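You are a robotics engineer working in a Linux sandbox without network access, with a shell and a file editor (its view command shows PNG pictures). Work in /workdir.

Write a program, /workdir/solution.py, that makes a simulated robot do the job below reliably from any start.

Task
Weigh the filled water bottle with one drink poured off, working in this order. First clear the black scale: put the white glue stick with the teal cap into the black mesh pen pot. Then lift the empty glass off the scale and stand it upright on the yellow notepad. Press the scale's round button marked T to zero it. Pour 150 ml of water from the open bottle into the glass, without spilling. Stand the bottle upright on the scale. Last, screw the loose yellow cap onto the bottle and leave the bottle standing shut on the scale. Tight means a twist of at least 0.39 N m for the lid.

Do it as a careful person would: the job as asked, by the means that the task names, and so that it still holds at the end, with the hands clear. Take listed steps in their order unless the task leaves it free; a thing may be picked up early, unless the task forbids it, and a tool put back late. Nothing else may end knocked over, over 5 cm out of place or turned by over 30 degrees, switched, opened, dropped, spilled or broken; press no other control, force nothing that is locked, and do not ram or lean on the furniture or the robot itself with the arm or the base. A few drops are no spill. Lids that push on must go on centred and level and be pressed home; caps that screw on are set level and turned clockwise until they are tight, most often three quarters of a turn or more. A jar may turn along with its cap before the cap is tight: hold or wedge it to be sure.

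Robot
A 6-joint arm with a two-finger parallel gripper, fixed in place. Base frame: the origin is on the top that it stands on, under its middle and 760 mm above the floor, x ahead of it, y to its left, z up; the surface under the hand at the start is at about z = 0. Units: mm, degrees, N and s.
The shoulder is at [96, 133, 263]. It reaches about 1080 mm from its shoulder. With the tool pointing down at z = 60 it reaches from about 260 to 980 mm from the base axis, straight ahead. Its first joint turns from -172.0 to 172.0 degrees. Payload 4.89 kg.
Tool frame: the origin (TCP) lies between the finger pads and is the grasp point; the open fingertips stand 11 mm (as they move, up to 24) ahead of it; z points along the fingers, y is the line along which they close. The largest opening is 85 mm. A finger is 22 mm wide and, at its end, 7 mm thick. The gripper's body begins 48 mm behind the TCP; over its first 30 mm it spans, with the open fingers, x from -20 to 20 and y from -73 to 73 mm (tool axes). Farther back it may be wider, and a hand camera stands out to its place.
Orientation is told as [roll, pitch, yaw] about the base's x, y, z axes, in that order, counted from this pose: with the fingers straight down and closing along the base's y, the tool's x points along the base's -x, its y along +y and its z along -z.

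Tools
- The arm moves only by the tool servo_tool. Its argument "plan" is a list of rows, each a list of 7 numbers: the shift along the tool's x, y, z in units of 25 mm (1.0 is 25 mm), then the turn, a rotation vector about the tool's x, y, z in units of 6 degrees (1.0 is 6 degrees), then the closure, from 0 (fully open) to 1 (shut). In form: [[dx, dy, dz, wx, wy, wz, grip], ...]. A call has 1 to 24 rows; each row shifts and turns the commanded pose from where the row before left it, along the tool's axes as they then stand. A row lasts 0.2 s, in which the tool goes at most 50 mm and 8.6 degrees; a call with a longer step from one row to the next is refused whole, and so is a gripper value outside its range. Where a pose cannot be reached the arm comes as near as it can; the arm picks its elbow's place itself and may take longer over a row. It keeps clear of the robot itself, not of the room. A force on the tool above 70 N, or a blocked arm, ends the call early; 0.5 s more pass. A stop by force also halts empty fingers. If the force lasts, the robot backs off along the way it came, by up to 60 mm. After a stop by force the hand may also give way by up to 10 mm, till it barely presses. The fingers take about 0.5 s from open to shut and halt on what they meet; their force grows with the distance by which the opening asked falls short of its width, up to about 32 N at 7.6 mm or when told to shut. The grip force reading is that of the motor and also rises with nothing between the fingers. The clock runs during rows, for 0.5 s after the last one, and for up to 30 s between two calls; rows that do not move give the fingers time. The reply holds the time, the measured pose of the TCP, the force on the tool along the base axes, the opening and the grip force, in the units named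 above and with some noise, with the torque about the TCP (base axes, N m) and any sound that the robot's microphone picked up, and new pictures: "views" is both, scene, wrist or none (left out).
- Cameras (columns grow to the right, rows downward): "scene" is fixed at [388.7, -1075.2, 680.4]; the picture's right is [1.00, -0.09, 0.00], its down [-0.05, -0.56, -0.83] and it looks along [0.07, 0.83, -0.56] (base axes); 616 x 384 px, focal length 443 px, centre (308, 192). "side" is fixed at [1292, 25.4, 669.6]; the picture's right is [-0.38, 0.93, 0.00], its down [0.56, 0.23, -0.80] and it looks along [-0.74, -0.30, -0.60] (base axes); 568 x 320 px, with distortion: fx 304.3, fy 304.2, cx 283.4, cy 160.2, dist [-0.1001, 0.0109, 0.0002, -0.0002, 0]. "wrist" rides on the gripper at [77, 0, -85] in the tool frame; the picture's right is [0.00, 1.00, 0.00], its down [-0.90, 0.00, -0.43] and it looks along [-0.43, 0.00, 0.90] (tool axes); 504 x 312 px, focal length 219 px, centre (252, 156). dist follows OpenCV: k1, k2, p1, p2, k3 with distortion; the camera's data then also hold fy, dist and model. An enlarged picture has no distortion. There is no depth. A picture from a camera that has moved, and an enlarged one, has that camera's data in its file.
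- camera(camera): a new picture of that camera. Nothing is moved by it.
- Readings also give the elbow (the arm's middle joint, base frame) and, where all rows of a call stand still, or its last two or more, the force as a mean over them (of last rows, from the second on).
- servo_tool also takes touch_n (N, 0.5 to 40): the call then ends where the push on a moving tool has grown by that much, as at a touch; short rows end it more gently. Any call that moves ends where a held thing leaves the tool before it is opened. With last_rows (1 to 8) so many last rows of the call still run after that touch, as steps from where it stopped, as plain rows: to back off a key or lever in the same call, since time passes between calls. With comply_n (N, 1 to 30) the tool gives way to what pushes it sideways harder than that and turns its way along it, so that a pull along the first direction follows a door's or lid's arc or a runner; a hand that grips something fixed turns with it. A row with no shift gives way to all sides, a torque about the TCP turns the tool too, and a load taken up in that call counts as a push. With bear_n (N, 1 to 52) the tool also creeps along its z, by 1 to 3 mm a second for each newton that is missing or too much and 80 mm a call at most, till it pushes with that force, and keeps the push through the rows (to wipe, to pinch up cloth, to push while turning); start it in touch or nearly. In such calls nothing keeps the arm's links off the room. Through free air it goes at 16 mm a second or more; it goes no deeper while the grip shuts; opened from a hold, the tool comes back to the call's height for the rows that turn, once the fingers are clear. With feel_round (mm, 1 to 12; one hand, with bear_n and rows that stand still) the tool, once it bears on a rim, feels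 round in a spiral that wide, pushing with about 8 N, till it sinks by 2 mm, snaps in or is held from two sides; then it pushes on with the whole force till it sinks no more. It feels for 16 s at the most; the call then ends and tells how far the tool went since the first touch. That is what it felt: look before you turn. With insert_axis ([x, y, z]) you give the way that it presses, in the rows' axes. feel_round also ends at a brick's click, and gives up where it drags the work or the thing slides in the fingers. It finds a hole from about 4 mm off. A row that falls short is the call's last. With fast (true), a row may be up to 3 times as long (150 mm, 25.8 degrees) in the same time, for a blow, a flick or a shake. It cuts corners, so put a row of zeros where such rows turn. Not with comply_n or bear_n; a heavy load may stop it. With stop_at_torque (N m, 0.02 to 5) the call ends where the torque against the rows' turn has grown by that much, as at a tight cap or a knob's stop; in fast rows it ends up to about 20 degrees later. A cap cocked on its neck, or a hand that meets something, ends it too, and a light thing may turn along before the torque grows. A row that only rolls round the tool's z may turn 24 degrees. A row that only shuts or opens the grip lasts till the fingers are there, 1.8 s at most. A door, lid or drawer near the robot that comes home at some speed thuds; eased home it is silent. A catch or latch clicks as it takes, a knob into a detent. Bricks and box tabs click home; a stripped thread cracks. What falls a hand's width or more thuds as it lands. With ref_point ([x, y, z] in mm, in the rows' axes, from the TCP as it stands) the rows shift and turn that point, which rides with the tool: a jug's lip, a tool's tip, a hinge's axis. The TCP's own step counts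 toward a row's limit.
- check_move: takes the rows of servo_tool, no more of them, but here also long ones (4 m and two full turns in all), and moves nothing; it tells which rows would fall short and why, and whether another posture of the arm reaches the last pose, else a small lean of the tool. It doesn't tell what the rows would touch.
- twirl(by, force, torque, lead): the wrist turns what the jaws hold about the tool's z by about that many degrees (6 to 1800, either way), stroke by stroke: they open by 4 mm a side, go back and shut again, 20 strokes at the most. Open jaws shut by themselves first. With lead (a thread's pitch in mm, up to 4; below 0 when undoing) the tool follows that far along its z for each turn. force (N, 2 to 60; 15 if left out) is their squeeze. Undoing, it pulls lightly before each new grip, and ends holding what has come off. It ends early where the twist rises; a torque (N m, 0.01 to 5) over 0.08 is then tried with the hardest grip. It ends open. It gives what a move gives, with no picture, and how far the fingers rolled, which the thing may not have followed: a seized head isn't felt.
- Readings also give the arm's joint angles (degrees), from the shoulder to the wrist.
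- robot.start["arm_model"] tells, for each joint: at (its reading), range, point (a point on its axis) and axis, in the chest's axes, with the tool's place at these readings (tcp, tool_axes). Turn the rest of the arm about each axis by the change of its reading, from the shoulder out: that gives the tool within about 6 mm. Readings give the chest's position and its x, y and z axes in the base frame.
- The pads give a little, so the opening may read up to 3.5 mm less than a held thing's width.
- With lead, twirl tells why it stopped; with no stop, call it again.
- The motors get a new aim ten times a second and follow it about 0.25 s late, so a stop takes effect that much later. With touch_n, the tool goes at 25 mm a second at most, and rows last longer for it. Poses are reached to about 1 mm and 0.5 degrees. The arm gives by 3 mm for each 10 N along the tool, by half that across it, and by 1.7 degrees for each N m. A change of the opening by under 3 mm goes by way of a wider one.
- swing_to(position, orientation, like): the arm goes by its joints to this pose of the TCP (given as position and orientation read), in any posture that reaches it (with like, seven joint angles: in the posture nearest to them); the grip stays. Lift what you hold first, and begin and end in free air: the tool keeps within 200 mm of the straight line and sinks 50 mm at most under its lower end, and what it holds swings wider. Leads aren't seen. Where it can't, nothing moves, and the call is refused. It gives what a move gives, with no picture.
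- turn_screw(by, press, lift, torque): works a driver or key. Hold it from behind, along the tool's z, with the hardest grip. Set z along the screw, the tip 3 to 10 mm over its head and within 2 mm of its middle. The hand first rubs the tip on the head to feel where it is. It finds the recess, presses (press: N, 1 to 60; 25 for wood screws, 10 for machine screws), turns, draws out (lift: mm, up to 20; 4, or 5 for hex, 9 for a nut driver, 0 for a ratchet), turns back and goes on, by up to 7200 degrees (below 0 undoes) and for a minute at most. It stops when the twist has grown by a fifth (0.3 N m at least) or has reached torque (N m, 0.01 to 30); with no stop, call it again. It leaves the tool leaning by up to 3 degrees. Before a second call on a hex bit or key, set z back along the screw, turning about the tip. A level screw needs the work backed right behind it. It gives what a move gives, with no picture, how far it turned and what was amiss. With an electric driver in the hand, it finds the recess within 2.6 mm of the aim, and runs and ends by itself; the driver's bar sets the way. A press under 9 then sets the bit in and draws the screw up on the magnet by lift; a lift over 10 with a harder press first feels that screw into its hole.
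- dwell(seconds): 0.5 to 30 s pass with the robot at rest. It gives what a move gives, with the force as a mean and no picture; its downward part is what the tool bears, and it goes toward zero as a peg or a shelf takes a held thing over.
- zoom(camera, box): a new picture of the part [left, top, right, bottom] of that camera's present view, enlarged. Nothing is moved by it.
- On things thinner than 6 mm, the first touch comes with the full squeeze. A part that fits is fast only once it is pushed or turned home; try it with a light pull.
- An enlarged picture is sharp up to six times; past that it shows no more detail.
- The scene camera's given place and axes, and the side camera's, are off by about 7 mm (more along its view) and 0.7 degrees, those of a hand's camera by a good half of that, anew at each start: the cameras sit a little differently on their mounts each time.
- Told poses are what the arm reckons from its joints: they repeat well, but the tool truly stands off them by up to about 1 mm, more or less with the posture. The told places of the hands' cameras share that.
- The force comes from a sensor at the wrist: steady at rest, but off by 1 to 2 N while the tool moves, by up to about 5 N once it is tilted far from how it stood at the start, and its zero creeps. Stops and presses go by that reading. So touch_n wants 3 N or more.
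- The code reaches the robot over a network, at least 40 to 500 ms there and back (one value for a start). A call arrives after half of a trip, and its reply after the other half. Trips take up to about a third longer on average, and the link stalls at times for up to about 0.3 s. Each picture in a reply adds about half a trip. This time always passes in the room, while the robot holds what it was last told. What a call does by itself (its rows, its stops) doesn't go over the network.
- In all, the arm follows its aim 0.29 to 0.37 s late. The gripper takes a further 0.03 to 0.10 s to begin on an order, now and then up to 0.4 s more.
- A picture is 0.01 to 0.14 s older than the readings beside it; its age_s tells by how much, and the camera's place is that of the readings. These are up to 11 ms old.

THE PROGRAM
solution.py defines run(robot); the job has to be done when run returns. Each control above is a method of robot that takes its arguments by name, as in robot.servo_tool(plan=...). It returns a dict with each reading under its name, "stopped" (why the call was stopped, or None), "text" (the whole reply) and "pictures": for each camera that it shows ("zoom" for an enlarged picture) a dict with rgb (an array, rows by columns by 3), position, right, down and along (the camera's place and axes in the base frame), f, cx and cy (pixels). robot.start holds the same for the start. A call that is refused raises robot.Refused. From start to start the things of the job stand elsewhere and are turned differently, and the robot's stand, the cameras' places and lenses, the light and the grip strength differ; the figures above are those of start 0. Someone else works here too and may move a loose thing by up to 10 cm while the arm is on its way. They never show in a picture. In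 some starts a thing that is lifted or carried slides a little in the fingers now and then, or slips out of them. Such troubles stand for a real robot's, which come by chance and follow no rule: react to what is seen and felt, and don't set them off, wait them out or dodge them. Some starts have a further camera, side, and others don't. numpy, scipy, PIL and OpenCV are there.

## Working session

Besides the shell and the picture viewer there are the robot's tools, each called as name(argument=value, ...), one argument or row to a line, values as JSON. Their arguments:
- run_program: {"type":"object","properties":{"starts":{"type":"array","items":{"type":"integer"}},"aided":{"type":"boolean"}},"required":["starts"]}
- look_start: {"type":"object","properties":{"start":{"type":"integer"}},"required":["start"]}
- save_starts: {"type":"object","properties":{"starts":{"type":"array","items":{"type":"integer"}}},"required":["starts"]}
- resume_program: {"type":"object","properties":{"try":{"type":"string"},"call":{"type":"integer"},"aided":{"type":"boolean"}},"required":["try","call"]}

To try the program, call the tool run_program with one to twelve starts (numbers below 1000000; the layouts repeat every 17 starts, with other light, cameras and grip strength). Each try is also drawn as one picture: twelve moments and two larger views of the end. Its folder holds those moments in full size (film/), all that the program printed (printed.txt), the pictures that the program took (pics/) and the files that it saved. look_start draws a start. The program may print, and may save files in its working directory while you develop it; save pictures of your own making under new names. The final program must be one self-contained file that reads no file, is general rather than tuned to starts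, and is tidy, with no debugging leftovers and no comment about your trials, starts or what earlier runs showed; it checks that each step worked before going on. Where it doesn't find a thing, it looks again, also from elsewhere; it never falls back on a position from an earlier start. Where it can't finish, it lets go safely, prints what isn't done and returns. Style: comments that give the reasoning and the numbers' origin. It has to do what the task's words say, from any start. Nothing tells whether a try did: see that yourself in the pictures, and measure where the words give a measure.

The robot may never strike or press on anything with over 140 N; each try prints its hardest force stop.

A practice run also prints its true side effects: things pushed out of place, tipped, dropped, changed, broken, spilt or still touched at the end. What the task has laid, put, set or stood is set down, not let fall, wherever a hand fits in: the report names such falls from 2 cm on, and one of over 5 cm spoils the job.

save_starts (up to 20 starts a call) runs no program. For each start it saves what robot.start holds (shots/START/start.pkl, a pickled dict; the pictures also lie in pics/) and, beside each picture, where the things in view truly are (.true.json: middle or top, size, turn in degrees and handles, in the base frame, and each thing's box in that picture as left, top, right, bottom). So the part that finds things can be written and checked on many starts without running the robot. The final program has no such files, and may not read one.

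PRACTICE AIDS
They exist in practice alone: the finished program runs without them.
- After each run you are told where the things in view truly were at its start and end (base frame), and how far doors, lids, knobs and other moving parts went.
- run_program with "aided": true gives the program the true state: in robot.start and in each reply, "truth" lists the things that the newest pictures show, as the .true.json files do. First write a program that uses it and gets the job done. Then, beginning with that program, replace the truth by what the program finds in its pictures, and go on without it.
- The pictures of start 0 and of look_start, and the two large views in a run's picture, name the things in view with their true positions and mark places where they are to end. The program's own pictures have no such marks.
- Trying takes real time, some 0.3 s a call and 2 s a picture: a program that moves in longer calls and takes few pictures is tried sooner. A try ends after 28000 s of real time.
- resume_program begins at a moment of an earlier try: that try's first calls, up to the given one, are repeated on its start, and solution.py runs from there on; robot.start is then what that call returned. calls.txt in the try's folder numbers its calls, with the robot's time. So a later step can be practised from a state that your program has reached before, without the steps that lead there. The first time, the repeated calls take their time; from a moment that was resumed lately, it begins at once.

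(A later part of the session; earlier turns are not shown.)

```bash
cd /workdir; cat dev/src/40_views.py dev/src/42_shapes.py
```

```text
# --------------------------------------------------------------------------
# Pictures. All come from the wrist camera, which can be brought close to things.
# --------------------------------------------------------------------------

def log_colours(rgb):
    """Lightness, yellowness and greenness as logarithms, so that shade shifts only the first.

    Greenness is counted from the line between wood and grey, along which glare moves a colour.
    """
    red, green, blue = np.log(rgb + 8).transpose(2, 0, 1)
    yellow = (red + green) / 2 - blue
    return np.dstack([(red + green + blue) / 3, yellow, green - red + 0.36 * yellow])


# Colours as boxes (lowest, highest) of log_colours, counted from the desk's wood, which takes out
# the light's strength and cast. Plain grey then lies at a yellowness of -0.7.
COLOURS = {"black": ((-9, -9, -9), (-0.5, -0.35, 0.15)),
           "teal": ((-9, -9, 0.25), (9, -0.75, 9)),
           "pale yellow": ((-0.15, -0.5, 0.06), (9, -0.05, 0.26)),
           "yellow": ((-9, 0.0, 0.08), (9, 9, 9))}
COLOUR_SOFTNESS = np.array([0.3, 0.2, 0.06])
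FAINT_EDGE = 0.025  # an edge's strength that the cameras' grain and the wood's figure also reach


def blurred(image, pixels):
    return cv2.GaussianBlur(image, (0, 0), pixels)


def sample(image, places):
    """The image's values at an array (rows, columns, 2) of pixel places; zero outside it."""
    return cv2.remap(image, places.astype(np.float32), None, cv2.INTER_LINEAR)


def finger_parts(opening):
    """Corners (tool axes) of the blocks that enclose each finger's pad and the links behind it."""
    tip, half = fingertip(opening), opening / 2
    pad = list(itertools.product((-12, 12), (half - 1, half + 13), (tip + 1, tip - 38)))
    links = [(x, y, z) for x in (-20, 20) for y, z in
             ((half - 3, tip - 40), (half + 18, tip - 36), (half / 2 + 56, tip - 60), (0, -62))]
    return [np.multiply(part, (1, side, 1)) for part in (pad, links) for side in (-1, 1)]


class View:
    """A picture with the pose of the tool that took it, prepared for matching shapes."""

    def __init__(self, picture, tool):
        self.rgb, self.tool = np.asarray(picture["rgb"], np.float32), tool
        self.f, self.middle = picture["f"], np.array([picture["cx"], picture["cy"]]) - 0.5
        self.colours = log_colours(blurred(self.rgb, 0.7))
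        self.free = np.ones(self.rgb.shape[:2], np.float32)  # 0 where hand or load hide the room
        self.position = self.axes = self.wood = None
        self.maps = {}

    def mount(self, pose):
        """Place the camera, given its pose in the tool frame."""
        self.position, self.axes = self.tool[0] + self.tool[1] @ pose[0], self.tool[1] @ pose[1]

    def hide(self, parts):
        """Blank what lies behind blocks that ride on the tool, each given by its corners."""
        for part in parts:
            corners = self.project(self.tool[0] + part @ self.tool[1].T).astype(np.int32)
            cv2.fillConvexPoly(self.free, cv2.convexHull(corners), 0.0)

    def project(self, points):
        """Pixel places of points; those behind the camera land far outside the picture."""
        local = (points - self.position) @ self.axes
        depth = local[..., 2:]
        places = self.middle + self.f * local[..., :2] / np.maximum(depth, 5)
        return np.where(depth > 5, places, -9000)

    def edges(self, blur):
        """Per pixel the edge's direction as a doubled angle, of length near 1 where it is clear.

        Doubling makes dark-to-light edges, light-to-dark edges and thin lines all count alike.
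        The strength levels off, so that a faint rim weighs nearly as much as a bright glint.
        """
        if blur not in self.maps:
            smooth = blurred(self.colours * np.float32([1, 0.8, 1.2]), 0.6 * blur)
            down, right = np.gradient(smooth * blur, axis=(0, 1))
            cos, sin, energy = [blurred(part.sum(axis=2), 0.7 * blur) for part in (
                right ** 2 - down ** 2, 2 * right * down, right ** 2 + down ** 2)]
            scale = self.free / (0.5 * energy + blurred(energy, 2.5 * blur) + FAINT_EDGE ** 2)
            self.maps[blur] = np.dstack([cos * scale, sin * scale, self.free])
        return self.maps[blur]

    def likeness(self, colour):
        """Per pixel, from 0 to 1, how well it fits one of COLOURS."""
        if colour not in self.maps:
            low, high = COLOURS[colour]
            inside = np.minimum(self.colours - self.wood - low, high - (self.colours - self.wood))
            fits = np.clip(0.5 + inside / COLOUR_SOFTNESS, 0, 1).min(axis=2)
            self.maps[colour] = np.dstack([fits * self.free, self.free]).astype(np.float32)
        return self.maps[colour]


# --------------------------------------------------------------------------
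# Finding things by laying their known shapes over the pictures
# --------------------------------------------------------------------------

# A mark is a point on a thing, in polar form about its upright axis:
# (height, radius, angle, swing, flare, its edge's direction outward, round and up, weight).
# On a round thing angles count from the camera's side, and `swing` adds that share of the angle
# at which the outline lies. This angle depends on `flare`, the wall's widening per mm of height.

def ring(height, radius, weight=1.0, count=20):
    return [(height, radius, 2 * math.pi * i / count, 0, 0, 0, 1, 0, weight / count)
            for i in range(count)]


def near_arc(height, radius, weight=1.0, count=10):
    return [(height, radius, 0, swing, 0, 0, 1, 0, weight / count)
            for swing in np.linspace(-0.9, 0.9, count)]


def walls(low, high, weight=1.0, count=6):
    """Both outlines between two (height, radius) levels."""
    flare = (high[1] - low[1]) / (high[0] - low[0])
    return [(height, radius, 0, swing, flare, flare, 0, 1, weight / 2 / count)
            for height, radius in np.linspace(low, high, count) for swing in (-1, 1)]


def line(start, end, weight=1.0, count=8):
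    dx, dy, dz = np.subtract(end, start) / math.dist(start, end)
    return [(z, math.hypot(x, y), a, 0, 0, dx * math.cos(a) + dy * math.sin(a),
             dy * math.cos(a) - dx * math.sin(a), dz, weight / count)
            for x, y, z in np.linspace(start, end, count) for a in [math.atan2(y, x)]]


def frame(middle, size, height, corner, weight=1.0, count=8):
    """The sides of a level rectangle, less `corner` mm at each end."""
    (x, y), (a, b), marks = middle, np.divide(size, 2), []
    for s in (-1, 1):
        marks += line((x - a + corner, y + s * b, height), (x + a - corner, y + s * b, height),
                      weight / 4, count)
        marks += line((x + s * a, y - b + corner, height), (x + s * a, y + b - corner, height),
                      weight / 4, count)
    return marks


def spots(points, weight=1.0):
    """Marks for a colour; with a negative weight, the colour should be absent there."""
    return [(z, math.hypot(x, y), math.atan2(y, x), 0, 0, 0, 0, 0, weight / len(points))
            for x, y, z in points]


def circle(height, radius, angles=range(0, 360, 45)):
    return [radius * heading(angle) + height * UP for angle in angles]


def grid(xs, ys, height):
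    return [(x, y, height) for x in xs for y in ys]


class Shape:
    """The edges and coloured spots by which a thing is known.

    `grain` is the size in mm of the finest detail that matters: pictures are blurred to it.
    `enough` is the least fit that is believed, about two thirds of a clear sighting's.
    `focus` is the (height, half width) to be enlarged. A shape that is not round has `turns`,
    the bearings worth trying.
    """

    def __init__(self, edges, colours=None, grain=1.0, enough=0.0, focus=None, turns=None):
        self.edges = np.array(edges, float)
        self.colours = {name: np.array(marks, float) for name, marks in (colours or {}).items()}
        self.grain, self.enough, self.focus, self.turns = grain, enough, focus, turns

    def place(self, marks, view, feet, axes):
        """Points and directions of the marks for an array of poses, and their weights."""
        height, radius, angle, swing, flare, outward, around, up, weight = marks.T
        angle, weight = np.tile(angle, (len(feet), 1)), np.tile(weight, (len(feet), 1))
        if self.turns is None:
            x, y, z = np.einsum("ni,nij->jn", view.position - feet, axes)[:, :, None]
            share = (radius + flare * (z - height)) / (np.hypot(x, y) + 1e-6)
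            outline = np.arccos(np.clip(share, -1, 1))
            angle += np.arctan2(y, x) + swing * outline
            weight *= np.where(swing == 0, 1, np.minimum(outline, 1))  # from above no wall shows
        cos, sin, into_base = np.cos(angle), np.sin(angle), axes.transpose(0, 2, 1)
        points = np.dstack([radius * cos, radius * sin, height + 0 * cos])
        ways = np.dstack([outward * cos - around * sin, outward * sin + around * cos, up + 0 * cos])
        return feet[:, None] + points @ into_base, ways @ into_base, weight

    def edge_fit(self, views, feet, axes, grain):
        """For each pose, near 1 if the pictures have edges all along the shape's, 0 by chance."""
        total, seen = 0, 0.25 * self.edges[:, -1].sum()  # little in view is little evidence
        for view in views:
            points, ways, weight = self.place(self.edges, view, feet, axes)
            places = view.project(points)
            du, dv = np.moveaxis(view.project(points + 0.1 * ways) - places, -1, 0)
            pixels = grain * view.f / np.linalg.norm(points[0, 0] - view.position)
            found = sample(view.edges(min(max(round(pixels), 1), 5)), places)
            along = found[..., 0] * (dv ** 2 - du ** 2) - found[..., 1] * 2 * du * dv
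            total += (weight * along / (du ** 2 + dv ** 2 + 1e-12)).sum(axis=1)
            seen += (weight * found[..., 2]).sum(axis=1)
        return total / seen

    def colour_fit(self, views, feet, axes):
        """For each pose, up to 1 if the colours are where they belong and nowhere else."""
        total, seen = np.zeros(len(feet)), 0.25
        for view, (colour, marks) in itertools.product(views, self.colours.items()):
            points, _, weight = self.place(marks, view, feet, axes)
            found = sample(view.likeness(colour), view.project(points))
            total += (weight * found[..., 0]).sum(axis=1)
            seen += (np.maximum(weight, 0) * found[..., 1]).sum(axis=1)
        return total / seen

    def best_pose(self, views, poses, ranges, steps):
        """The best Sighting among poses(points), for points of a lattice over `ranges`.

        Colours sift the lattice first, since they are cheap and change slowly. The few best
        places are then climbed, with the pictures blurred less and less.
        """
        def fit(points, grain):
            feet, axes = poses(points)
            return np.nan_to_num(self.edge_fit(views, feet, axes, grain)
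                                 + 0.5 * self.colour_fit(views, feet, axes))

        def in_parts(function, points):
            return np.concatenate([function(points[i:i + 4000])
                                   for i in range(0, len(points), 4000)])

        steps, peaks = np.array(steps, float), []
        points = np.stack(np.meshgrid(*[np.arange(low, high + 1e-3, step or 1) for (low, high), step
                                        in zip(ranges, steps)]), axis=-1).reshape(-1, len(steps))
        if self.colours and len(points) > 2000:
            sifted = in_parts(lambda p: self.colour_fit(views, *poses(p)), points)
            points = points[np.argsort(-sifted)[:2000]]
        fits = in_parts(lambda p: fit(p, steps[0] / 1.5), points)
        for _ in range(4):
            start = points[np.argmax(fits)]
            fits[(np.abs(points - start) <= 3 * steps).all(axis=1)] = -9
            near, _ = climb(lambda p: fit(p, 2 * self.grain), start, steps / 2, 2)
            peaks.append(climb(lambda p: fit(p, self.grain), near, steps / 4, 5))
        point, best = max(peaks, key=lambda peak: peak[1])
        feet, axes = poses(point[None])
        return Sighting(feet[0], axes[0], best / self.enough)


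Sighting = namedtuple("Sighting", "foot axes belief")  # believed from a belief of 1 on


def climb(fit, start, steps, rounds):
    """Maximise fit(array of points) over a shrinking lattice round the best point so far."""
    lattice = np.array(list(itertools.product(*[(0, -s, s) if s else (0,) for s in steps])))
    for size in np.repeat(0.6 ** np.arange(rounds), 2):
        points = start + size * lattice
        fits = fit(points)
        start = points[np.argmax(fits)]
    return start, fits.max()


SHAPES = {
    "scale": Shape(
        frame((0, 0), SCALE_SIZE, SCALE_HEIGHT, 20)
        + frame(DISPLAY, DISPLAY_SIZE, SCALE_HEIGHT, 3, 0.5, 4),
        {"black": spots(grid((-70, 70), (-45, 20, 80), SCALE_HEIGHT))
         + spots(grid((-100, 100), (-70, 70), 0) + grid((-50, 50), (-125, 125), 0), -1)},
        grain=2.0, enough=0.8, focus=(SCALE_HEIGHT, 150), turns=360),
    "pad": Shape(
        frame((0, 0), PAD_SIZE, PAD_HEIGHT, 4),
        {"pale yellow": spots(grid((-43, 43), (-54, 0, 54), PAD_HEIGHT))
         + spots(grid((-63, 63), (-40, 40), 0) + grid((-30, 30), (-75, 75), 0), -1)},
        grain=1.6, enough=0.65, focus=(PAD_HEIGHT, 100), turns=180),
    "pot": Shape(
        ring(POT_HEIGHT - 2, POT_RADIUS, 1, 24) + ring(POT_FLOOR, POT_RADIUS, 0.6)
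        + walls((10, POT_RADIUS), (90, POT_RADIUS), 0.4),
        {"black": spots(circle(POT_FLOOR, 27))},
        grain=1.6, enough=0.65, focus=(55, 80)),
    "bottle": Shape(
        near_arc(COLLAR_HEIGHT - 1.9, COLLAR_RADIUS, 0.5) + near_arc(COLLAR_HEIGHT + 1.9, 15.2, 0.5)
        + ring(BOTTLE_HEIGHT - 0.5, 12.2, 0.5) + walls((12, 31.7), (128, 31.7), 0.8, 8)
        + walls((146, 27.5), (182, 14.6), 0.5),
        {"yellow": spots(circle(COLLAR_HEIGHT, COLLAR_RADIUS, range(-80, 81, 20)))
         + spots([(0, 0, BOTTLE_HEIGHT), (22, 0, 160), (12, 20, 190), (12, -20, 190)], -1)},
        grain=0.8, enough=0.38, focus=(COLLAR_HEIGHT, 45)),
    "glass": Shape(
        ring(GLASS_HEIGHT, 38.5, 1, 32) + near_arc(2, 35.7, 0.3) + walls((6, 36), (80, 39.3), 0.5),
        grain=1.2, enough=0.33, focus=(60, 75)),
    "stick": Shape(
        ring(94.5, STICK_RADIUS, 0.6, 12) + near_arc(STICK_HEIGHT - STICK_CAP, STICK_RADIUS, 0.3, 6)
        + near_arc(0.5, STICK_RADIUS, 0.3, 6) + walls((5, STICK_RADIUS), (90, STICK_RADIUS)),
        {"teal": spots(grid([11], (-4, 4), 66) + grid([11], (-4, 4), 88) + grid([6], (-4, 4), 95))
         + spots(circle(STICK_HEIGHT, 22, (-100, 100)) + [(12, 0, 15)], -1)},
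        grain=0.8, enough=0.62, focus=(55, 65)),
    "cap": Shape(
        ring(11, 15.2) + near_arc(0, CAP_RADIUS, 0.5) + ring(12.5, 10.3, 0.4, 12),
        {"yellow": spots(circle(CAP_HEIGHT, 12) + grid([15], (-5, 5), 6))
         + spots(circle(5, 26), -1)},
        grain=0.5, enough=0.5, focus=(8, 35)),
}

# The pads of the open fingers, in tool axes: both long edges and both ends of the light side
# that faces the camera, and the tip and far edge of the gripping face.
FINGERS = Shape([mark for s in (-1, 1) for mark in
                 line((11, 49.4 * s, 6), (11, 49.7 * s, -24))
                 + line((11, 44.1 * s, 6), (11, 44.2 * s, -24))
                 + line((11, 44.8 * s, -25.8), (11, 48.3 * s, -25.8), 0.7)
                 + line((10.4, 43.5 * s, 9.7), (10.4, 48.5 * s, 9.7), 0.4)
                 + line((6, 42.4 * s, 10.5), (-6, 42.4 * s, 10.5), 0.7)
                 + line((-11, 43.1 * s, 5), (-11, 43.0 * s, -22))],
                grain=0.5, enough=0.45, turns=0)
```

```bash
cd /workdir; cat dev/src/44_stereo.py dev/src/46_eye.py
```

```text
# --------------------------------------------------------------------------
# Obstacles, by stereo from pictures taken side by side
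# --------------------------------------------------------------------------

def surface_points(view, others):
    """Points on whatever `view` shows, found by sweeping a plane from 170 mm to infinity.

    A pixel counts where all the other views agree with it at one depth and at no other.
    """
    def lens(v):
        return np.array([[v.f, 0, v.middle[0]], [0, v.f, v.middle[1]], [0, 0, 1]])

    def mean(image):
        return blurred(image, 2.2)

    baseline = max(np.linalg.norm(other.position - view.position) for other in others)
    nearness = np.arange(1 / 170, -1e-4, -0.7 / (view.f * baseline))  # 1 / depth, 0.7 px apart
    rays, own = np.linalg.inv(lens(view)), blurred(view.colours[..., 0], 0.6)
    own_mean = mean(own)
    own_spread = mean(own * own) - own_mean ** 2 + 0.008 ** 2  # the last term is the grain's
    match = np.ones((len(nearness), *own.shape), np.float32)
    for other in others:
        image = np.dstack([blurred(other.colours[..., 0], 0.6), other.free])
        spin, shift = other.axes.T @ view.axes, other.axes.T @ (view.position - other.position)
        for layer, near in zip(match, nearness):
            grey, free = cv2.split(cv2.warpPerspective(
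                image, lens(other) @ (spin + np.outer(shift, near * UP)) @ rays, own.shape[::-1],
                flags=cv2.INTER_LINEAR | cv2.WARP_INVERSE_MAP))
            grey_mean = mean(grey)
            alike = (2 * (mean(grey * own) - grey_mean * own_mean)
                     / (own_spread + mean(grey * grey) - grey_mean ** 2))
            np.minimum(layer, np.where(mean(free) > 0.98, alike, 0), out=layer)
    best, top = match.argmax(axis=0), match.max(axis=0)
    for offset in range(-5, 6):
        np.put_along_axis(match, np.clip(best + offset, 0, len(match) - 1)[None], -1, axis=0)
    down, across = np.gradient(own)
    sure = ((top > 0.6) & (top - match.max(axis=0) > 0.15) & (mean(view.free) > 0.98)
            & (mean(across ** 2) > 0.2 * mean(down ** 2))  # an edge along the baseline has no depth
            & (nearness[best] > 1 / 1100))                 # farther than the arm reaches
    layers = np.where(sure, best, -99).astype(np.int16)
    cv2.filterSpeckles(layers, -99, 40, 1)  # chance matches come in specks; real edges are long
    rows, columns = np.nonzero(layers >= 0)
    local = np.c_[columns, rows, np.ones(len(rows))] @ rays.T / nearness[best[rows, columns], None]
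    return view.position + local @ view.axes.T


def clutter_points(rows, room):
    """Points on what stands on the desk besides the job's things, from rows of views."""
    clouds = []
    for left, middle, right in [row[i:i + 3] for row in rows for i in range(len(row) - 2)]:
        points = surface_points(middle, (left, right))
        # The scale's gloss and what stands on it throw false points all round it.
        by_scale = np.linalg.norm(points - room.on_scale((0, 0), 30), axis=1) < 165
        points = points[(points[:, 2] > 35) & ~by_scale & (room.gaps(points, 0, ()) > 35)]
        cells, counts = np.unique(np.round(points / 10), axis=0, return_counts=True)
        clouds.append(10 * cells[counts >= 2])
    # Other false points do not come back in a second sweep.
    kept = np.vstack([cloud[cKDTree(np.vstack(clouds[:i] + clouds[i + 1:])).query(cloud)[0] < 25]
                      for i, cloud in enumerate(clouds)])
    # Tall things were seen from afar and in part only, so they are made 20 mm wider.
    tall = kept[kept[:, 2] > 150]
    return np.vstack([kept] + [tall + 20 * heading(angle) for angle in range(0, 360, 60)])


# --------------------------------------------------------------------------
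# Looking
# --------------------------------------------------------------------------

class Lost(Trouble):
    """A thing is not to be seen where it was, nor near there."""


def row_of_views(first, last, count, azimuth, lean=0):
    """Tool poses side by side, given by the camera's (x, y), with the hand above all things."""
    axes = tool_axes(azimuth, lean)
    return [(at_height(place, 510) - axes @ [77, 0, -85], axes)
            for place in np.linspace(first, last, count)]


# The desk's free strip lies to the robot's right. It is seen from both sides, since a tall thing
# hides a small one. Two more rows look outward, for tall things such as a lamp.
OUTWARD_ROWS = [row_of_views((525, -164), (565, -276), 3, 20, 50),
                row_of_views((602, -351), (700, -420), 3, 55, 50)]
DESK_ROWS = [row_of_views((740, -420), (290, -420), 7, 90),
             row_of_views((280, -200), (720, -170), 5, -90)]
OTHER_ROWS = [row_of_views((700, -450), (700, -150), 3, 0),
              row_of_views((480, 0), (260, -480), 4, -20)]
DESK = ((50, 1150), (-560, 200))  # the part of it that the arm could reach, as x and y ranges
NUDGE = 115.0  # things may be moved by up to 100 mm while the arm is on its way


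class Eye:
    """Takes pictures and keeps the room up to date from them."""

    def __init__(self, arm, room):
        self.arm, self.room, self.wood = arm, room, None
        told, (position, axes) = arm.reading["pictures"]["wrist"], arm.pose
        camera = np.transpose([told["right"], told["down"], told["along"]])
        self.mount = (axes.T @ (told["position"] - position),
                      Rotation.from_matrix(axes.T @ camera).as_matrix())

    # ---- pictures ----

    def shoot(self, box=None):
        if box is None:
            self.arm.call("camera", camera="wrist")
        else:
            self.arm.call("zoom", camera="wrist", box=box)
        return View(self.arm.reading["pictures"]["wrist" if box is None else "zoom"], self.arm.pose)

    def prepared(self, view, load=()):
        view.wood = self.wood
        view.mount(self.mount)
        view.hide(finger_parts(self.arm.width))
        if len(load):
            view.hide([np.vstack([ball[:3] + 0.8 * ball[3] * CUBE for ball in load])])
        return view

    def enlarged(self, view, point, half, load=()):
        """Views for a close look: the given one, and if it gains anything an enlargement."""
        size = np.array(view.free.shape[::-1])
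        reach = size / size[1] * max(half * view.f / np.linalg.norm(point - view.position), 30)
        if reach[1] > 0.4 * size[1]:
            return [view]
        middle = np.clip(view.project(point), reach + 1, size - reach - 1)
        return [view, self.prepared(self.shoot([*map(float, middle - reach),
                                                *map(float, middle + reach)]), load)]

    # ---- the camera's true seat ----

    def calibrate(self, views):
        """Find the wood's colour, and the camera's place from where it sees the open fingers.

        The told place is off by several mm, but the glass leaves the fingers 3 mm a side.
        In the mean of several views the fingers stay sharp and the room melts away.
        """
        colours = np.vstack([view.colours[:150:2, ::2].reshape(-1, 3) for view in views])
        self.wood = np.median(colours[colours[:, 1] > np.percentile(colours[:, 1], 90) - 0.2], 0)
        mean = View({"rgb": np.mean([view.rgb for view in views], axis=0), "f": views[0].f,
                     "cx": views[0].middle[0] + 0.5, "cy": views[0].middle[1] + 0.5},
                    (np.zeros(3), np.eye(3)))
        mean.mount(self.mount)

        def poses(points):  # a shift in the camera's axes, and a roll about its line of sight
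            roll = np.outer(points[:, 3], mean.axes[:, 2])
            return points[:, :3] @ mean.axes.T, Rotation.from_rotvec(roll, degrees=True).as_matrix()

        seen = FINGERS.best_pose([mean], poses, ((-14, 14), (-14, 14), (-20, 20), (0, 0)),
                                 (1.5, 1.5, 2, 0.8))
        if seen.belief >= 1:
            self.mount = seen.axes.T @ (self.mount[0] - seen.foot), seen.axes.T @ self.mount[1]

    def level(self, one_side, other_side):
        """Take out the camera's tilt, which shifts things opposite ways in opposite views."""
        for _ in range(3):
            pairs = [[self.find(name, views, self.room.feet[name], 9)
                      for views in (one_side, other_side)] for name in ("scale", "pad", "pot")]
            misses = [a.foot - b.foot for a, b in pairs if min(a.belief, b.belief) > 0.8]
            if not misses:
                return
            view = one_side[0]
            right, down, _ = view.axes.T @ np.median(misses, axis=0) / 2 / view.tool[0][2]
            # Turning about the TCP leaves the fingers where they were seen.
            spin = Rotation.from_rotvec(self.mount[1] @ [down, -right, 0]).as_matrix()
            self.mount = spin @ self.mount[0], spin @ self.mount[1]
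            for view in one_side + other_side:
                view.mount(self.mount)

    # ---- finding things ----

    def find(self, name, views, around=None, reach=NUDGE):
        """The best Sighting of a standing thing near a place, or anywhere on the desk."""
        def poses(points):
            return (np.c_[points[:, :2], self.room.ground(name, points[:, :2])],
                    Rotation.from_euler("z", points[:, 2], degrees=True).as_matrix())

        shape = SHAPES[name]
        ranges = DESK if around is None else [(c - reach, c + reach) for c in around[:2]]
        step = 6 * shape.grain if shape.turns else 3.0
        return shape.best_pose(views, poses, (*ranges, (0, shape.turns or 0)),
                               (step, step, 10 if shape.turns else 0))

    def note(self, name, seen):
        self.room.feet[name] = seen.foot
        self.room.turns[name] = bearing(seen.axes[:, 0])

    def find_all(self, views, names):
        """Look for each thing where it is expected, then everywhere; returns those not found."""
        missing = []
        for name in names:
            expected = self.room.feet.get(name)
            if expected is None and name in ("stick", "glass"):
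                expected = self.room.feet.get("scale")
            seen = self.find(name, views, expected, 150)
            if seen.belief < 1 and expected is not None:
                seen = self.find(name, views)
            if seen.belief < 1:
                missing.append(name)
            else:
                self.note(name, seen)
        return missing

    def check(self, name, load=()):
        """Look at one thing from where the hand is; returns how far from its place it was seen."""
        wide, before = self.prepared(self.shoot(), load), self.room.feet[name]
        height, half = SHAPES[name].focus
        # A faint thing may lose to a look-alike in the wide picture, so its old place is tried too.
        for reach in (NUDGE, 9):
            guess = self.find(name, [wide], before, reach)
            views = self.enlarged(wide, guess.foot + height * guess.axes[:, 2], half, load)
            seen = self.find(name, views, guess.foot, 6)
            if seen.belief >= 1:
                self.note(name, seen)
                return apart(seen.foot, before)
        raise Lost(f"the {name} is not where it was")

    def teal_in_pot(self):
        """Whether the stick's cap shows in the pot's mouth, however the stick leans there."""
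        view = self.prepared(self.shoot())
        inside = [point for height in (65, 85) for radius in (0, 14, 28)
                  for point in circle(height, radius)]
        found = sample(view.likeness("teal"), view.project(self.room.feet["pot"] + [inside]))
        return found[..., 0].sum() > 2

    def bottle_in_hand(self, hold):
        """The held bottle's (mouth, axis) in tool axes: it may have slid or swung in the grip."""
        view = self.prepared(self.shoot())
        tcp, axes = view.tool
        upright = axes @ hold_axes(hold, 0).T

        def poses(points):  # along its axis, across it between the pads, and the swing
            swung = Rotation.from_rotvec(np.outer(points[:, 2], axes[:, 1]), degrees=True)
            held = swung.as_matrix() @ upright
            return (tcp + (points[:, :1] + hold.depth - BOTTLE_HEIGHT) * held[:, :, 2]
                    + points[:, 1:2] * held[:, :, 0]), held

        seen = SHAPES["bottle"].best_pose([view], poses, ((-36, 6), (0, 0), (-14, 14)), (1.5, 0, 1))
        if seen.belief < 1:
            raise Trouble("the bottle is not to be seen in the fingers")
        return axes.T @ (seen.foot + BOTTLE_HEIGHT * seen.axes[:, 2] - tcp), axes.T @ seen.axes[:, 2]
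```

```bash
cd /workdir; cat dev/src/50_job.py; cat dev/devlog.py dev/eye_truth.py dev/vz.py dev/data.py
```

```text
# --------------------------------------------------------------------------
# The job
# --------------------------------------------------------------------------

# Joint sets between which the wrist is flipped: high over the desk, with the hand level.
TURN_OVER = {False: np.array([-60.0, -5, 100, 0, 25, 0]), True: np.array([-60.0, -5, 100, 0, -25, 0])}


class Job:
    def __init__(self, robot):
        self.arm, self.room = Arm(robot), Room()
        self.eye = Eye(self.arm, self.room)
        self.errand = self.hold = None  # what is being carried, and how
        self.poured = False
        self.visits = []                # the planned stops that are still to come

    # ---- getting about ----

    def drive(self, path, **options):
        stopped = self.arm.follow(path, **options)
        if stopped:
            raise Trouble(f"the arm was stopped: {stopped}")

    def travel(self, pose, flipped=False):
        """Go to a pose by a clear route, with or without a load."""
        arm = self.arm
        if flipped != arm.flipped:
            here, there = (arm_frames(TURN_OVER[f]) for f in (arm.flipped, flipped))
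            self.travel((here["tcp"][0], here["axes"][0]), arm.flipped)
            arm.swing((there["tcp"][0], there["axes"][0]), TURN_OVER[flipped])
        load = self.errand.load(self.hold) if arm.holding else ()
        gap, path = best_route(self.room, arm.pose, pose, flipped, arm.width, load,
                               (self.errand.name,) if arm.holding else ())
        NOTE('route', round(gap, 1), 'top', None if path is None else round(path[0][:, 2].max()))
        if gap < 0:
            raise Trouble("there is no clear route for the arm")
        self.drive(path, speed=150 if arm.holding else 220, spin=25 if arm.holding else 38)

    def arrive(self, stage):
        """Go to where the stage begins and look; returns its visit, aimed at what was seen."""
        errand, room = self.errand, self.room
        stages = errand.stages[errand.stages.index(stage):]
        for _ in range(5):
            if not self.visits:
                self.hold, self.visits = plan_errand(
                    room, errand, [self.hold] if self.arm.holding else errand.holds, stages,
                    self.arm.pose if self.arm.holding else None)
            key = self.visits[0].key
            if not self.arm.holding:
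                self.arm.set_opening(stage.opening)
            self.travel(pose_of(self.visits[0].inward, 0), self.hold.flipped)
            if self.eye.check(stage.target) < 12:
                del self.visits[0]
                return next(visit for visit in stage.ways(room, self.hold, np.ravel(key)[0])
                            if visit.key == key)
            self.visits = []
        raise Trouble(f"the {stage.target} is not where it was seen")

    def close_in(self, path, margin, **options):
        """Follow a visit's path from where the hand is, up to `margin` mm before its end."""
        far = np.linalg.norm(path[0] - path[0][-1], axis=1)
        last = int(np.argmax(far <= margin + 1e-6))
        end = path[0][-1] + (path[0][last - 1] - path[0][-1]) * margin / far[last - 1]
        self.drive(chain(straight(self.arm.pose, pose_of(path, 0)),
                         (path[0][:last], path[1][:last]), ([end], [path[1][-1]])), **options)

    def feel_down(self, pose, beyond=8.0, touch=3.5):
        """Go down to `pose` until something is touched; returns how far above it that was."""
        arm = self.arm
        for end, speed in ((shifted(pose, 8 * UP), 20), (shifted(pose, -beyond * UP), 8)):
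            if arm.move(end, speed=speed, touch_n=touch):
                return arm.pose[0][2] - pose[0][2]
        return -math.inf

    # ---- taking and setting down ----

    def take(self, errand):
        arm = self.arm
        self.errand, self.visits = errand, []
        visit = self.arrive(errand.stages[0])
        grasp = pose_of(visit.inward, -1)
        self.close_in(visit.inward, 35, speed=100)
        self.eye.dev_look('near_' + errand.name, errand.name)
        if arm.move(grasp, speed=25, touch_n=5):
            arm.move(pose_of(visit.inward, 0), speed=80)
            raise Trouble(f"the fingers met something on their way to the {errand.name}")
        arm.set_opening(0)
        if abs(arm.width - errand.width) > 4:
            arm.set_opening(errand.stages[0].opening)
            self.drive(backwards(visit.inward), speed=80)
            raise Trouble(f"the fingers did not meet the {errand.name}")
        arm.holding, self.grasp = True, arm.pose
        self.eye.dev_look('grip_' + errand.name, errand.name)
        self.drive(visit.outward, speed=50)
        arm.force()
        self.eye.dev_look('held_' + errand.name, errand.name)

    def set_down(self, stage):
        arm = self.arm
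        visit = self.arrive(stage)
        down = pose_of(visit.inward, -1)
        self.close_in(visit.inward, 30, speed=80)
        self.eye.dev_look('over_' + stage.target, stage.target)
        height = self.feel_down(down)
        NOTE('touch', round(height, 1))
        arm.force()
        self.eye.dev_look('down_' + stage.target, stage.target)
        arm.set_opening(stage.opening)
        arm.holding = False
        self.drive(chain(straight(arm.pose, pose_of(visit.outward, 1)), (visit.outward[0][1:], visit.outward[1][1:])), speed=60)
        self.eye.dev_look('left_' + self.errand.name, self.errand.name)
        self.eye.check(self.errand.name)

    # ---- the steps ----

    def stow_stick(self):
        if apart(self.room.feet["stick"], self.room.feet["pot"]) > POT_RADIUS:
            self.take(STICK)
            self.set_down(STICK.stages[1])
        del self.room.feet["stick"]

    def move_glass(self):
        if apart(self.room.feet["glass"], self.room.feet["pad"]) > 15:
            self.take(GLASS)
            self.set_down(GLASS.stages[1])

    def tare(self):
        self.errand, self.visits = TARE, []
        visit = self.arrive(TARE.stages[0])
        self.close_in(visit.inward, 15, speed=100)
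        height = self.feel_down(pose_of(visit.inward, -1), beyond=5, touch=5)
        NOTE('touch', round(height, 1))
        self.arm.move(pose_of(visit.outward, -1), speed=80)
        self.eye.dev_look('tared', 'scale')

    def pour(self):
        arm = self.arm
        if self.poured and apart(self.room.feet["bottle"], self.room.on_scale(PAN, 0)) < 30:
            return
        self.take(BOTTLE)
        if self.poured:
            self.visits = []
            return self.set_down(BOTTLE.stages[2])
        visit = self.arrive(BOTTLE.stages[1])
        azimuth, side = visit.key
        upright, toward = hold_axes(self.hold, azimuth), azimuth + side

        def tip(start, end, spin):
            path = pour_path(self.room.feet["glass"], toward, upright, self.hold.depth * UP,
                             tilt_range(start, end))
            self.drive(chain(straight(arm.pose, pose_of(path, 0)), path) if start == 0 else path,
                       speed=80, spin=spin)

        def tilt():
            axis = arm.pose[1] @ upright.T @ UP
            return math.degrees(math.atan2(axis @ heading(toward), axis[2]))

        tip(0, 70, 20)
        tip(70, POUR_TILT - 1, 3)
        for _ in range(4):
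            arm.force(1)
            missing = POUR_TILT - tilt()
            if missing < 0.1:
                break
            tip(tilt(), tilt() + 0.7 * missing, 2)
        arm.force(8)
        self.poured = True
        NOTE('tilt', round(tilt(), 2))
        self.eye.dev_look('poured', 'glass')
        tip(tilt(), 0, 20)
        self.drive(visit.outward, speed=80)
        self.eye.dev_look('after_pour', 'glass')
        self.set_down(BOTTLE.stages[2])

    def screw_cap(self):
        arm = self.arm
        self.take(CAP)
        visit = self.arrive(CAP.stages[1])
        seat = pose_of(visit.inward, -1)
        self.close_in(visit.inward, 20, speed=60)
        self.eye.dev_look('over_neck', 'bottle')
        NOTE('touch', round(self.feel_down(seat), 1))
        for _ in range(3):
            arm.call("servo_tool", plan=[[0, 0, 0, 0, 0, 1, 1]] * 16, bear_n=10, stop_at_torque=0.3)
        arm.set_opening(52)
        arm.holding = False
        top = (at_height(arm.pose[0], 258.5), arm.pose[1])
        arm.move(shifted(top, 10 * UP), speed=50)
        arm.set_opening(21)
        arm.call("servo_tool", plan=[[0, 0, 0, 0, 0, -3, arm.grip]] * 8)
        NOTE('touch', round(self.feel_down((top[0], arm.pose[1])), 1))
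        self.eye.dev_look('on_cap', 'cap')
        still = [0, 0, 0, 0, 0, 0, arm.grip]
        arm.call("servo_tool", plan=[still] * 14, bear_n=52)
        arm.call("servo_tool", plan=[[0, 0, 0.04, 0, 0, 0, arm.grip]] * 4)
        arm.force()
        arm.call("servo_tool", plan=[[0, 0, 0, 0, 0, 0.4, arm.grip]] * 16, stop_at_torque=0.46)
        arm.move(shifted(arm.pose, 80 * UP), speed=50)
        self.eye.dev_look('shut', 'cap')


def run(robot):
    job = Job(robot)
    try:
        job.eye.survey(job)
        for step in (job.stow_stick, job.move_glass, job.tare, job.pour, job.screw_cap):
            NOTE('STEP', step.__name__)
            for attempt in range(4):
                try:
                    step()
                    break
                except Trouble as trouble:
                    NOTE('TROUBLE', trouble)
                    print('trouble in', step.__name__, str(trouble)[:70])
                    if attempt == 3 or (job.arm.holding and not isinstance(trouble, Dropped)): raise
                    job.arm.holding = False
                    job.arm.force(1)
                    job.eye.dev_look('dropped_' + job.errand.name, job.errand.name, True)
                    job.arm.set_opening(job.errand.stages[0].opening)
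                    job.arm.move(backed_off(job.arm.pose, 90), speed=60)
                    job.eye.check(job.errand.name)
        job.eye.dev_end()
    except Trouble as trouble:
        print("Not done:", trouble)
        job.eye.dev_end()
    finally:
        dev_save()
import pickle as _pickle
_logf = open('log.txt', 'w')
TRUTH = {}
SHOTS = []
_count = [0]
_NAMES = dict(stick='glue stick', pot='empty pen pot', glass='tumbler', pad='small notepad', bottle='water bottle', cap='lid', scale='kitchen scale')
def _truth(r):
    for t in r.get('truth') or []:
        old = TRUTH.get(t['name'])
        if old and 'centre' in t and t['name'] in _NAMES.values() and (np.abs(np.array(old['centre']) - t['centre']).max() > 2.5 or abs(old.get('tilt', 0) - t.get('tilt', 0)) > 2):
            print('#   moved', t['name'], old['centre'], '->', t['centre'], 'tilt', t.get('tilt'), 'yaw', t.get('yaw'), file=_logf, flush=True)
        TRUTH[t['name']] = t
def LOG(control, args, n, r):
    extra = [l[:150] for l in r['text'].split('\n') if l.split(':')[0] not in ('time_s','position','orientation','ft_force','moment','width','grip_force','joint angles','elbow','chest position','chest axes','mean force',"joints allow a turn about the tool's z of", 'hardest press of base, trunk or arm so far', 'stops so far')]
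    _count[0] += 1
    j = lambda v: ','.join('%g' % x for x in v) if v is not None else ''
    print(_count[0], r.get('time_s'), {'servo_tool': 'sv', 'dwell': 'dw'}.get(control, control), ' '.join('%s=%s' % kv for kv in args.items() if kv[0] not in ('seconds', 'position', 'orientation', 'like', 'ref_point', 'insert_axis')), n or '', 'p', j(r.get('position')), 'o', j(r.get('orientation')), 'F', j(r.get('mean force', r.get('ft_force'))), 'M', j(r.get('moment')), 'w', r.get('width'), r.get('grip_force'), *(['|'] + extra if extra else []), file=_logf, flush=True)
    _truth(r)
def NOTE(*a):
    print('#', *[np.round(x, 1).tolist() if isinstance(x, np.ndarray) else x for x in a], file=_logf, flush=True)
def SHOT(arm, r, cam, tag):
    _count[0] += 1
    _truth(r)
    pic = dict(r['pictures'].get('zoom') or r['pictures'][cam]); pic['rgb'] = None
    SHOTS.append(dict(call=_count[0], pic=pic, pose=arm.pose, width=arm.width, tag=tag, cam=cam, zoom='zoom' in r['pictures'], truth=dict(TRUTH), seen=[t['name'] for t in r.get('truth') or []]))
    print(_count[0], 'picture', cam, tag, file=_logf, flush=True)
def dev_project(pic, P):
    d = np.asarray(P, float) - pic['position']; z = d @ pic['along']
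    return np.array([pic['cx'] + pic['f'] * (d @ pic['right']) / z, pic['cy'] + pic['f'] * (d @ pic['down']) / z])
def dev_save(): _pickle.dump(SHOTS, open('shots.pkl', 'wb'))
def TP(name): return np.array(TRUTH[name].get('centre', TRUTH[name].get('top')), float)
class Eye:
    def __init__(self, arm, room):
        self.arm, self.room = arm, room
        _truth(arm.robot.start)
    def shot(self, tag, cam='wrist', box=None):
        r = self.arm.robot.camera(camera=cam) if box is None else self.arm.robot.zoom(camera=cam, box=[float(b) for b in box])
        SHOT(self.arm, r, cam, tag)
        return r['pictures'].get('zoom') or r['pictures'][cam]
    def zoom_at(self, tag, cam, ref, P, half):
        c = dev_project(ref, P); h = half * ref['f'] / np.linalg.norm(np.asarray(P) - ref['position'])
        H, W = ref['rgb'].shape[:2]
        h = min(h, H / 2); w = h * W / H
        c = np.clip(c, [w, h], [W - w, H - h])
        return self.shot(tag, cam, [max(0, c[0] - w), max(0, c[1] - h), min(W, c[0] + w), min(H, c[1] + h)])
    def true_foot(self, name):
        t = TRUTH[_NAMES[name]]
        return at_height(t['centre'], t['foot_top_z'][0])
    def survey(self, job):
        arm, room = self.arm, self.room
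        off = TP('kitchen scale pan') - [650, -347, 18]
        lamp = np.array([942, -25, 346]) + off
        pts = [lamp + np.array([r * math.cos(a), r * math.sin(a), h]) for a in np.arange(0, 6.3, .2) for r, h in ((80, -40), (80, 0), (60, 40), (40, 100))]
        for (x, y, r, top) in [(465, -120, 25, 70), (460, -190, 25, 70), (1162, -73, 45, 290)]:
            pts += [off + [x + r * math.cos(a), y + r * math.sin(a), z] for a in np.arange(0, 6.3, .5) for z in np.linspace(20, top, 8)]
        room.clutter = cKDTree(pts)
        def station(cam, azimuth, lean, tag, tiles):
            axes = tool_axes(azimuth, lean)
            job.travel((np.array(cam, float) - axes @ [77, 0, -85], axes))
            self.shot(tag)
            for box in tiles: self.shot(tag + 'z', box=box)
        room.turns['scale'] = 0.0
        for x in (300, 410, 520, 630, 740): station((x, -420, 505), 90, 0, 'rowB', [(0, 0, 315, 195), (189, 0, 504, 195)])
        for s in (0, -60, -120): station(np.array([700, -420, 520]) + s * heading(-35), 55, 50, 'outB', [(94, 0, 409, 195)])
        for s in (-60, 0, 60): station(np.array([545, -220, 520]) + s * heading(110), 20, 50, 'out', [(94, 0, 409, 195)])
        for x in (720, 610, 500): station((x, -170, 505), -90, 0, 'rowA', [(0, 0, 315, 195), (189, 0, 504, 195)])
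        self.shot('scene', 'scene')
        for name in _NAMES:
            if _NAMES[name] in TRUTH: room.feet[name] = self.true_foot(name)
            else: NOTE('no truth', name); room.feet[name] = off + dict(cap=[280, -340, 0], scale=[650, -365, 0])[name]
        room.turns['scale'] = 0.0
    def dev_look(self, tag, name, zoom=False):
        pic = self.shot(tag)
        if zoom:
            h = dict(stick=(90, 45), pot=(60, 75), glass=(70, 70), pad=(8, 100), bottle=(200, 40), cap=(8, 40), scale=(18, 140))[name]
            self.zoom_at(tag + 'z', 'wrist', pic, self.room.feet[name] + h[0] * UP, h[1])
        t = TRUTH.get(_NAMES[name])
        if t and 'centre' in t: NOTE('   ', name, 'in tool', self.arm.pose[1].T @ (TP(_NAMES[name]) - self.arm.pose[0]), 'tilt', t.get('tilt'), 'yaw', t.get('yaw'), '' if _NAMES[name] in SHOTS[-1]['seen'] else 'STALE')
    def check(self, name):
        self.dev_look('look_' + name, name, zoom=True)
        if _NAMES[name] not in SHOTS[-1]['seen'] + SHOTS[-2]['seen']: self.shot('scene', 'scene')
        if _NAMES[name] not in TRUTH: return 0
        old = self.room.feet[name]; self.room.feet[name] = self.true_foot(name)
        for other in self.room.feet:
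            if other != name and _NAMES[other] in SHOTS[-1]['seen'] + SHOTS[-2]['seen'] and not (self.arm.holding and np.linalg.norm(TP(_NAMES[other]) - self.arm.pose[0]) < 60):
                self.room.feet[other] = self.true_foot(other)
        return apart(old, self.room.feet[name])
    def dev_end(self):
        self.arm.force(3)
        ref = self.shot('scene', 'scene')
        self.zoom_at('display', 'scene', ref, self.room.on_scale(DISPLAY, 18), 45)
        NOTE('END', {k: (TRUTH[v].get('centre'), TRUTH[v].get('yaw'), TRUTH[v].get('tilt')) for k, v in _NAMES.items() if v in TRUTH})


# offline harness: loads the sources into one namespace
from data import *
import glob as _g
def NOTE(*a): pass
def LOG(*a): pass
for _f in sorted(_g.glob('/workdir/dev/src/[1-5]*.py')): exec(compile(open(_f).read(),_f,'exec'))
NOMINAL=(np.array([77,0,-84.1]),np.array([[0,1,0],[-.9029,0,-.4299],[-.4299,0,.9029]]).T)
def refmount(run):
    x=REF[run]; return NOMINAL[0]+NOMINAL[1]@x[:3], NOMINAL[1]@Ro.from_rotvec(x[3:6],degrees=True).as_matrix()
def tool_of(s):
    if 'exact' in s: return s['pose']
    p=s['pic']; R=np.array([p['right'],p['down'],p['along']],float).T
    U,_,V=np.linalg.svd(R@NOMINAL[1].T); return s['pose'][0],U@V
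def mkview(s):
    v=View(s['pic'],tool_of(s)); v.s=s; return v
class FakeArm: width=85.2
def mkeye(mount=NOMINAL,wood=None):
    e=Eye.__new__(Eye); e.arm=FakeArm(); e.room=Room(); e.mount=mount; e.wood=wood; return e
def prep(eye,v,load=()):
    eye.arm.width=v.s['width']; return eye.prepared(v,load)
def mountvec(m): return np.r_[NOMINAL[1].T@(m[0]-NOMINAL[0]),Ro.from_matrix(NOMINAL[1].T@m[1]).as_rotvec(degrees=True)]
I3=np.eye(3)[None]
def draw(v,shape,foot,axes=None,k=1,img=None,col=(255,0,0),colours=True):
    if img is None: img=cv2.resize(v.rgb,None,fx=k,fy=k,interpolation=cv2.INTER_CUBIC) if k!=1 else v.rgb.copy()
    ax=I3 if axes is None else axes[None]
    p,w,wt=shape.place(shape.edges,v,np.array([foot],float),ax)
    for u in v.project(p)[0]: cv2.circle(img,tuple(((u+.5)*k).astype(int).tolist()),1,col,-1)
    if colours:
      for name,marks in shape.colours.items():
        p,w,wt=shape.place(marks,v,np.array([foot],float),ax)
        for u,x in zip(v.project(p)[0],wt[0]): cv2.circle(img,tuple(((u+.5)*k).astype(int).tolist()),1,(0,255,0) if x>0 else (0,0,255),-1)
    return img
def tpos(s,name):
    f=tfoot(s,name)
    if name=='pad': f=f-10.5*heading(s['truth'][NAMES['pad']]['yaw']+90)
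    return f
import pickle,glob,os,re,cv2,numpy as np
NAMES = dict(stick='glue stick', pot='empty pen pot', glass='tumbler', pad='small notepad', bottle='water bottle', cap='lid', scale='kitchen scale')
def load(run, tags=None):
    d=run if '/' in run else '/workdir/runs/'+run
    S=pickle.load(open(d+'/shots.pkl','rb'))
    F=sorted(glob.glob(d+'/pics/*.png'),key=lambda f:int(os.path.basename(f).split('_')[0]))
    F=[f for f in F if not os.path.basename(f).startswith('000_')]
    assert len(F)==len(S),(len(F),len(S))
    out=[]
    for s,f in zip(S,F):
        s['file']=f
        if tags is None or re.fullmatch(tags,s['tag']):
            s['pic']['rgb']=cv2.imread(f)[:,:,::-1].copy(); out.append(s)
    return out
def montage(imgs,cols,path='/workdir/v/m.png',scale=1,labels=None):
    imgs=[np.dstack([i]*3) if i.ndim==2 else i for i in imgs]
    imgs=[cv2.resize(np.clip(i,0,255).astype(np.uint8),None,fx=scale,fy=scale,interpolation=cv2.INTER_AREA if scale<1 else cv2.INTER_CUBIC) if scale!=1 else np.clip(i,0,255).astype(np.uint8) for i in imgs]
    h=max(i.shape[0] for i in imgs); w=max(i.shape[1] for i in imgs)
    M=np.zeros((h*((len(imgs)+cols-1)//cols),w*cols,3),np.uint8)
    for k,i in enumerate(imgs):
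        y,x=k//cols*h,k%cols*w; M[y:y+i.shape[0],x:x+i.shape[1]]=i
        if labels: cv2.putText(M,str(labels[k]),(x+2,y+12),cv2.FONT_HERSHEY_SIMPLEX,.42,(255,0,255),1,cv2.LINE_AA)
    cv2.imwrite(path,M[:,:,::-1])
from scipy.spatial.transform import Rotation as Ro
RUNS=['013_start0','012_start1']+['013_start%d'%i for i in range(2,9)]
REF=pickle.load(open('/workdir/dev/refcal.pkl','rb')) if os.path.exists('/workdir/dev/refcal.pkl') else {}
def truecam(run,p):
    x=REF[run]; R=np.array([p['right'],p['down'],p['along']],float).T
    return np.array(p['position'])+R@x[:3], R@Ro.from_rotvec(x[3:6],degrees=True).as_matrix()
def tfoot(s,name):
    t=s['truth'][NAMES[name]]; return np.array([t['centre'][0],t['centre'][1],t['foot_top_z'][0]],float)
np.set_printoptions(linewidth=200,suppress=True)
_tf=tfoot
def tfoot(s,name):
    if name=='scale' and 'kitchen scale pan' in s['truth']: return np.array(s['truth']['kitchen scale pan']['top'])-[0,18,18]
    return _tf(s,name)
```

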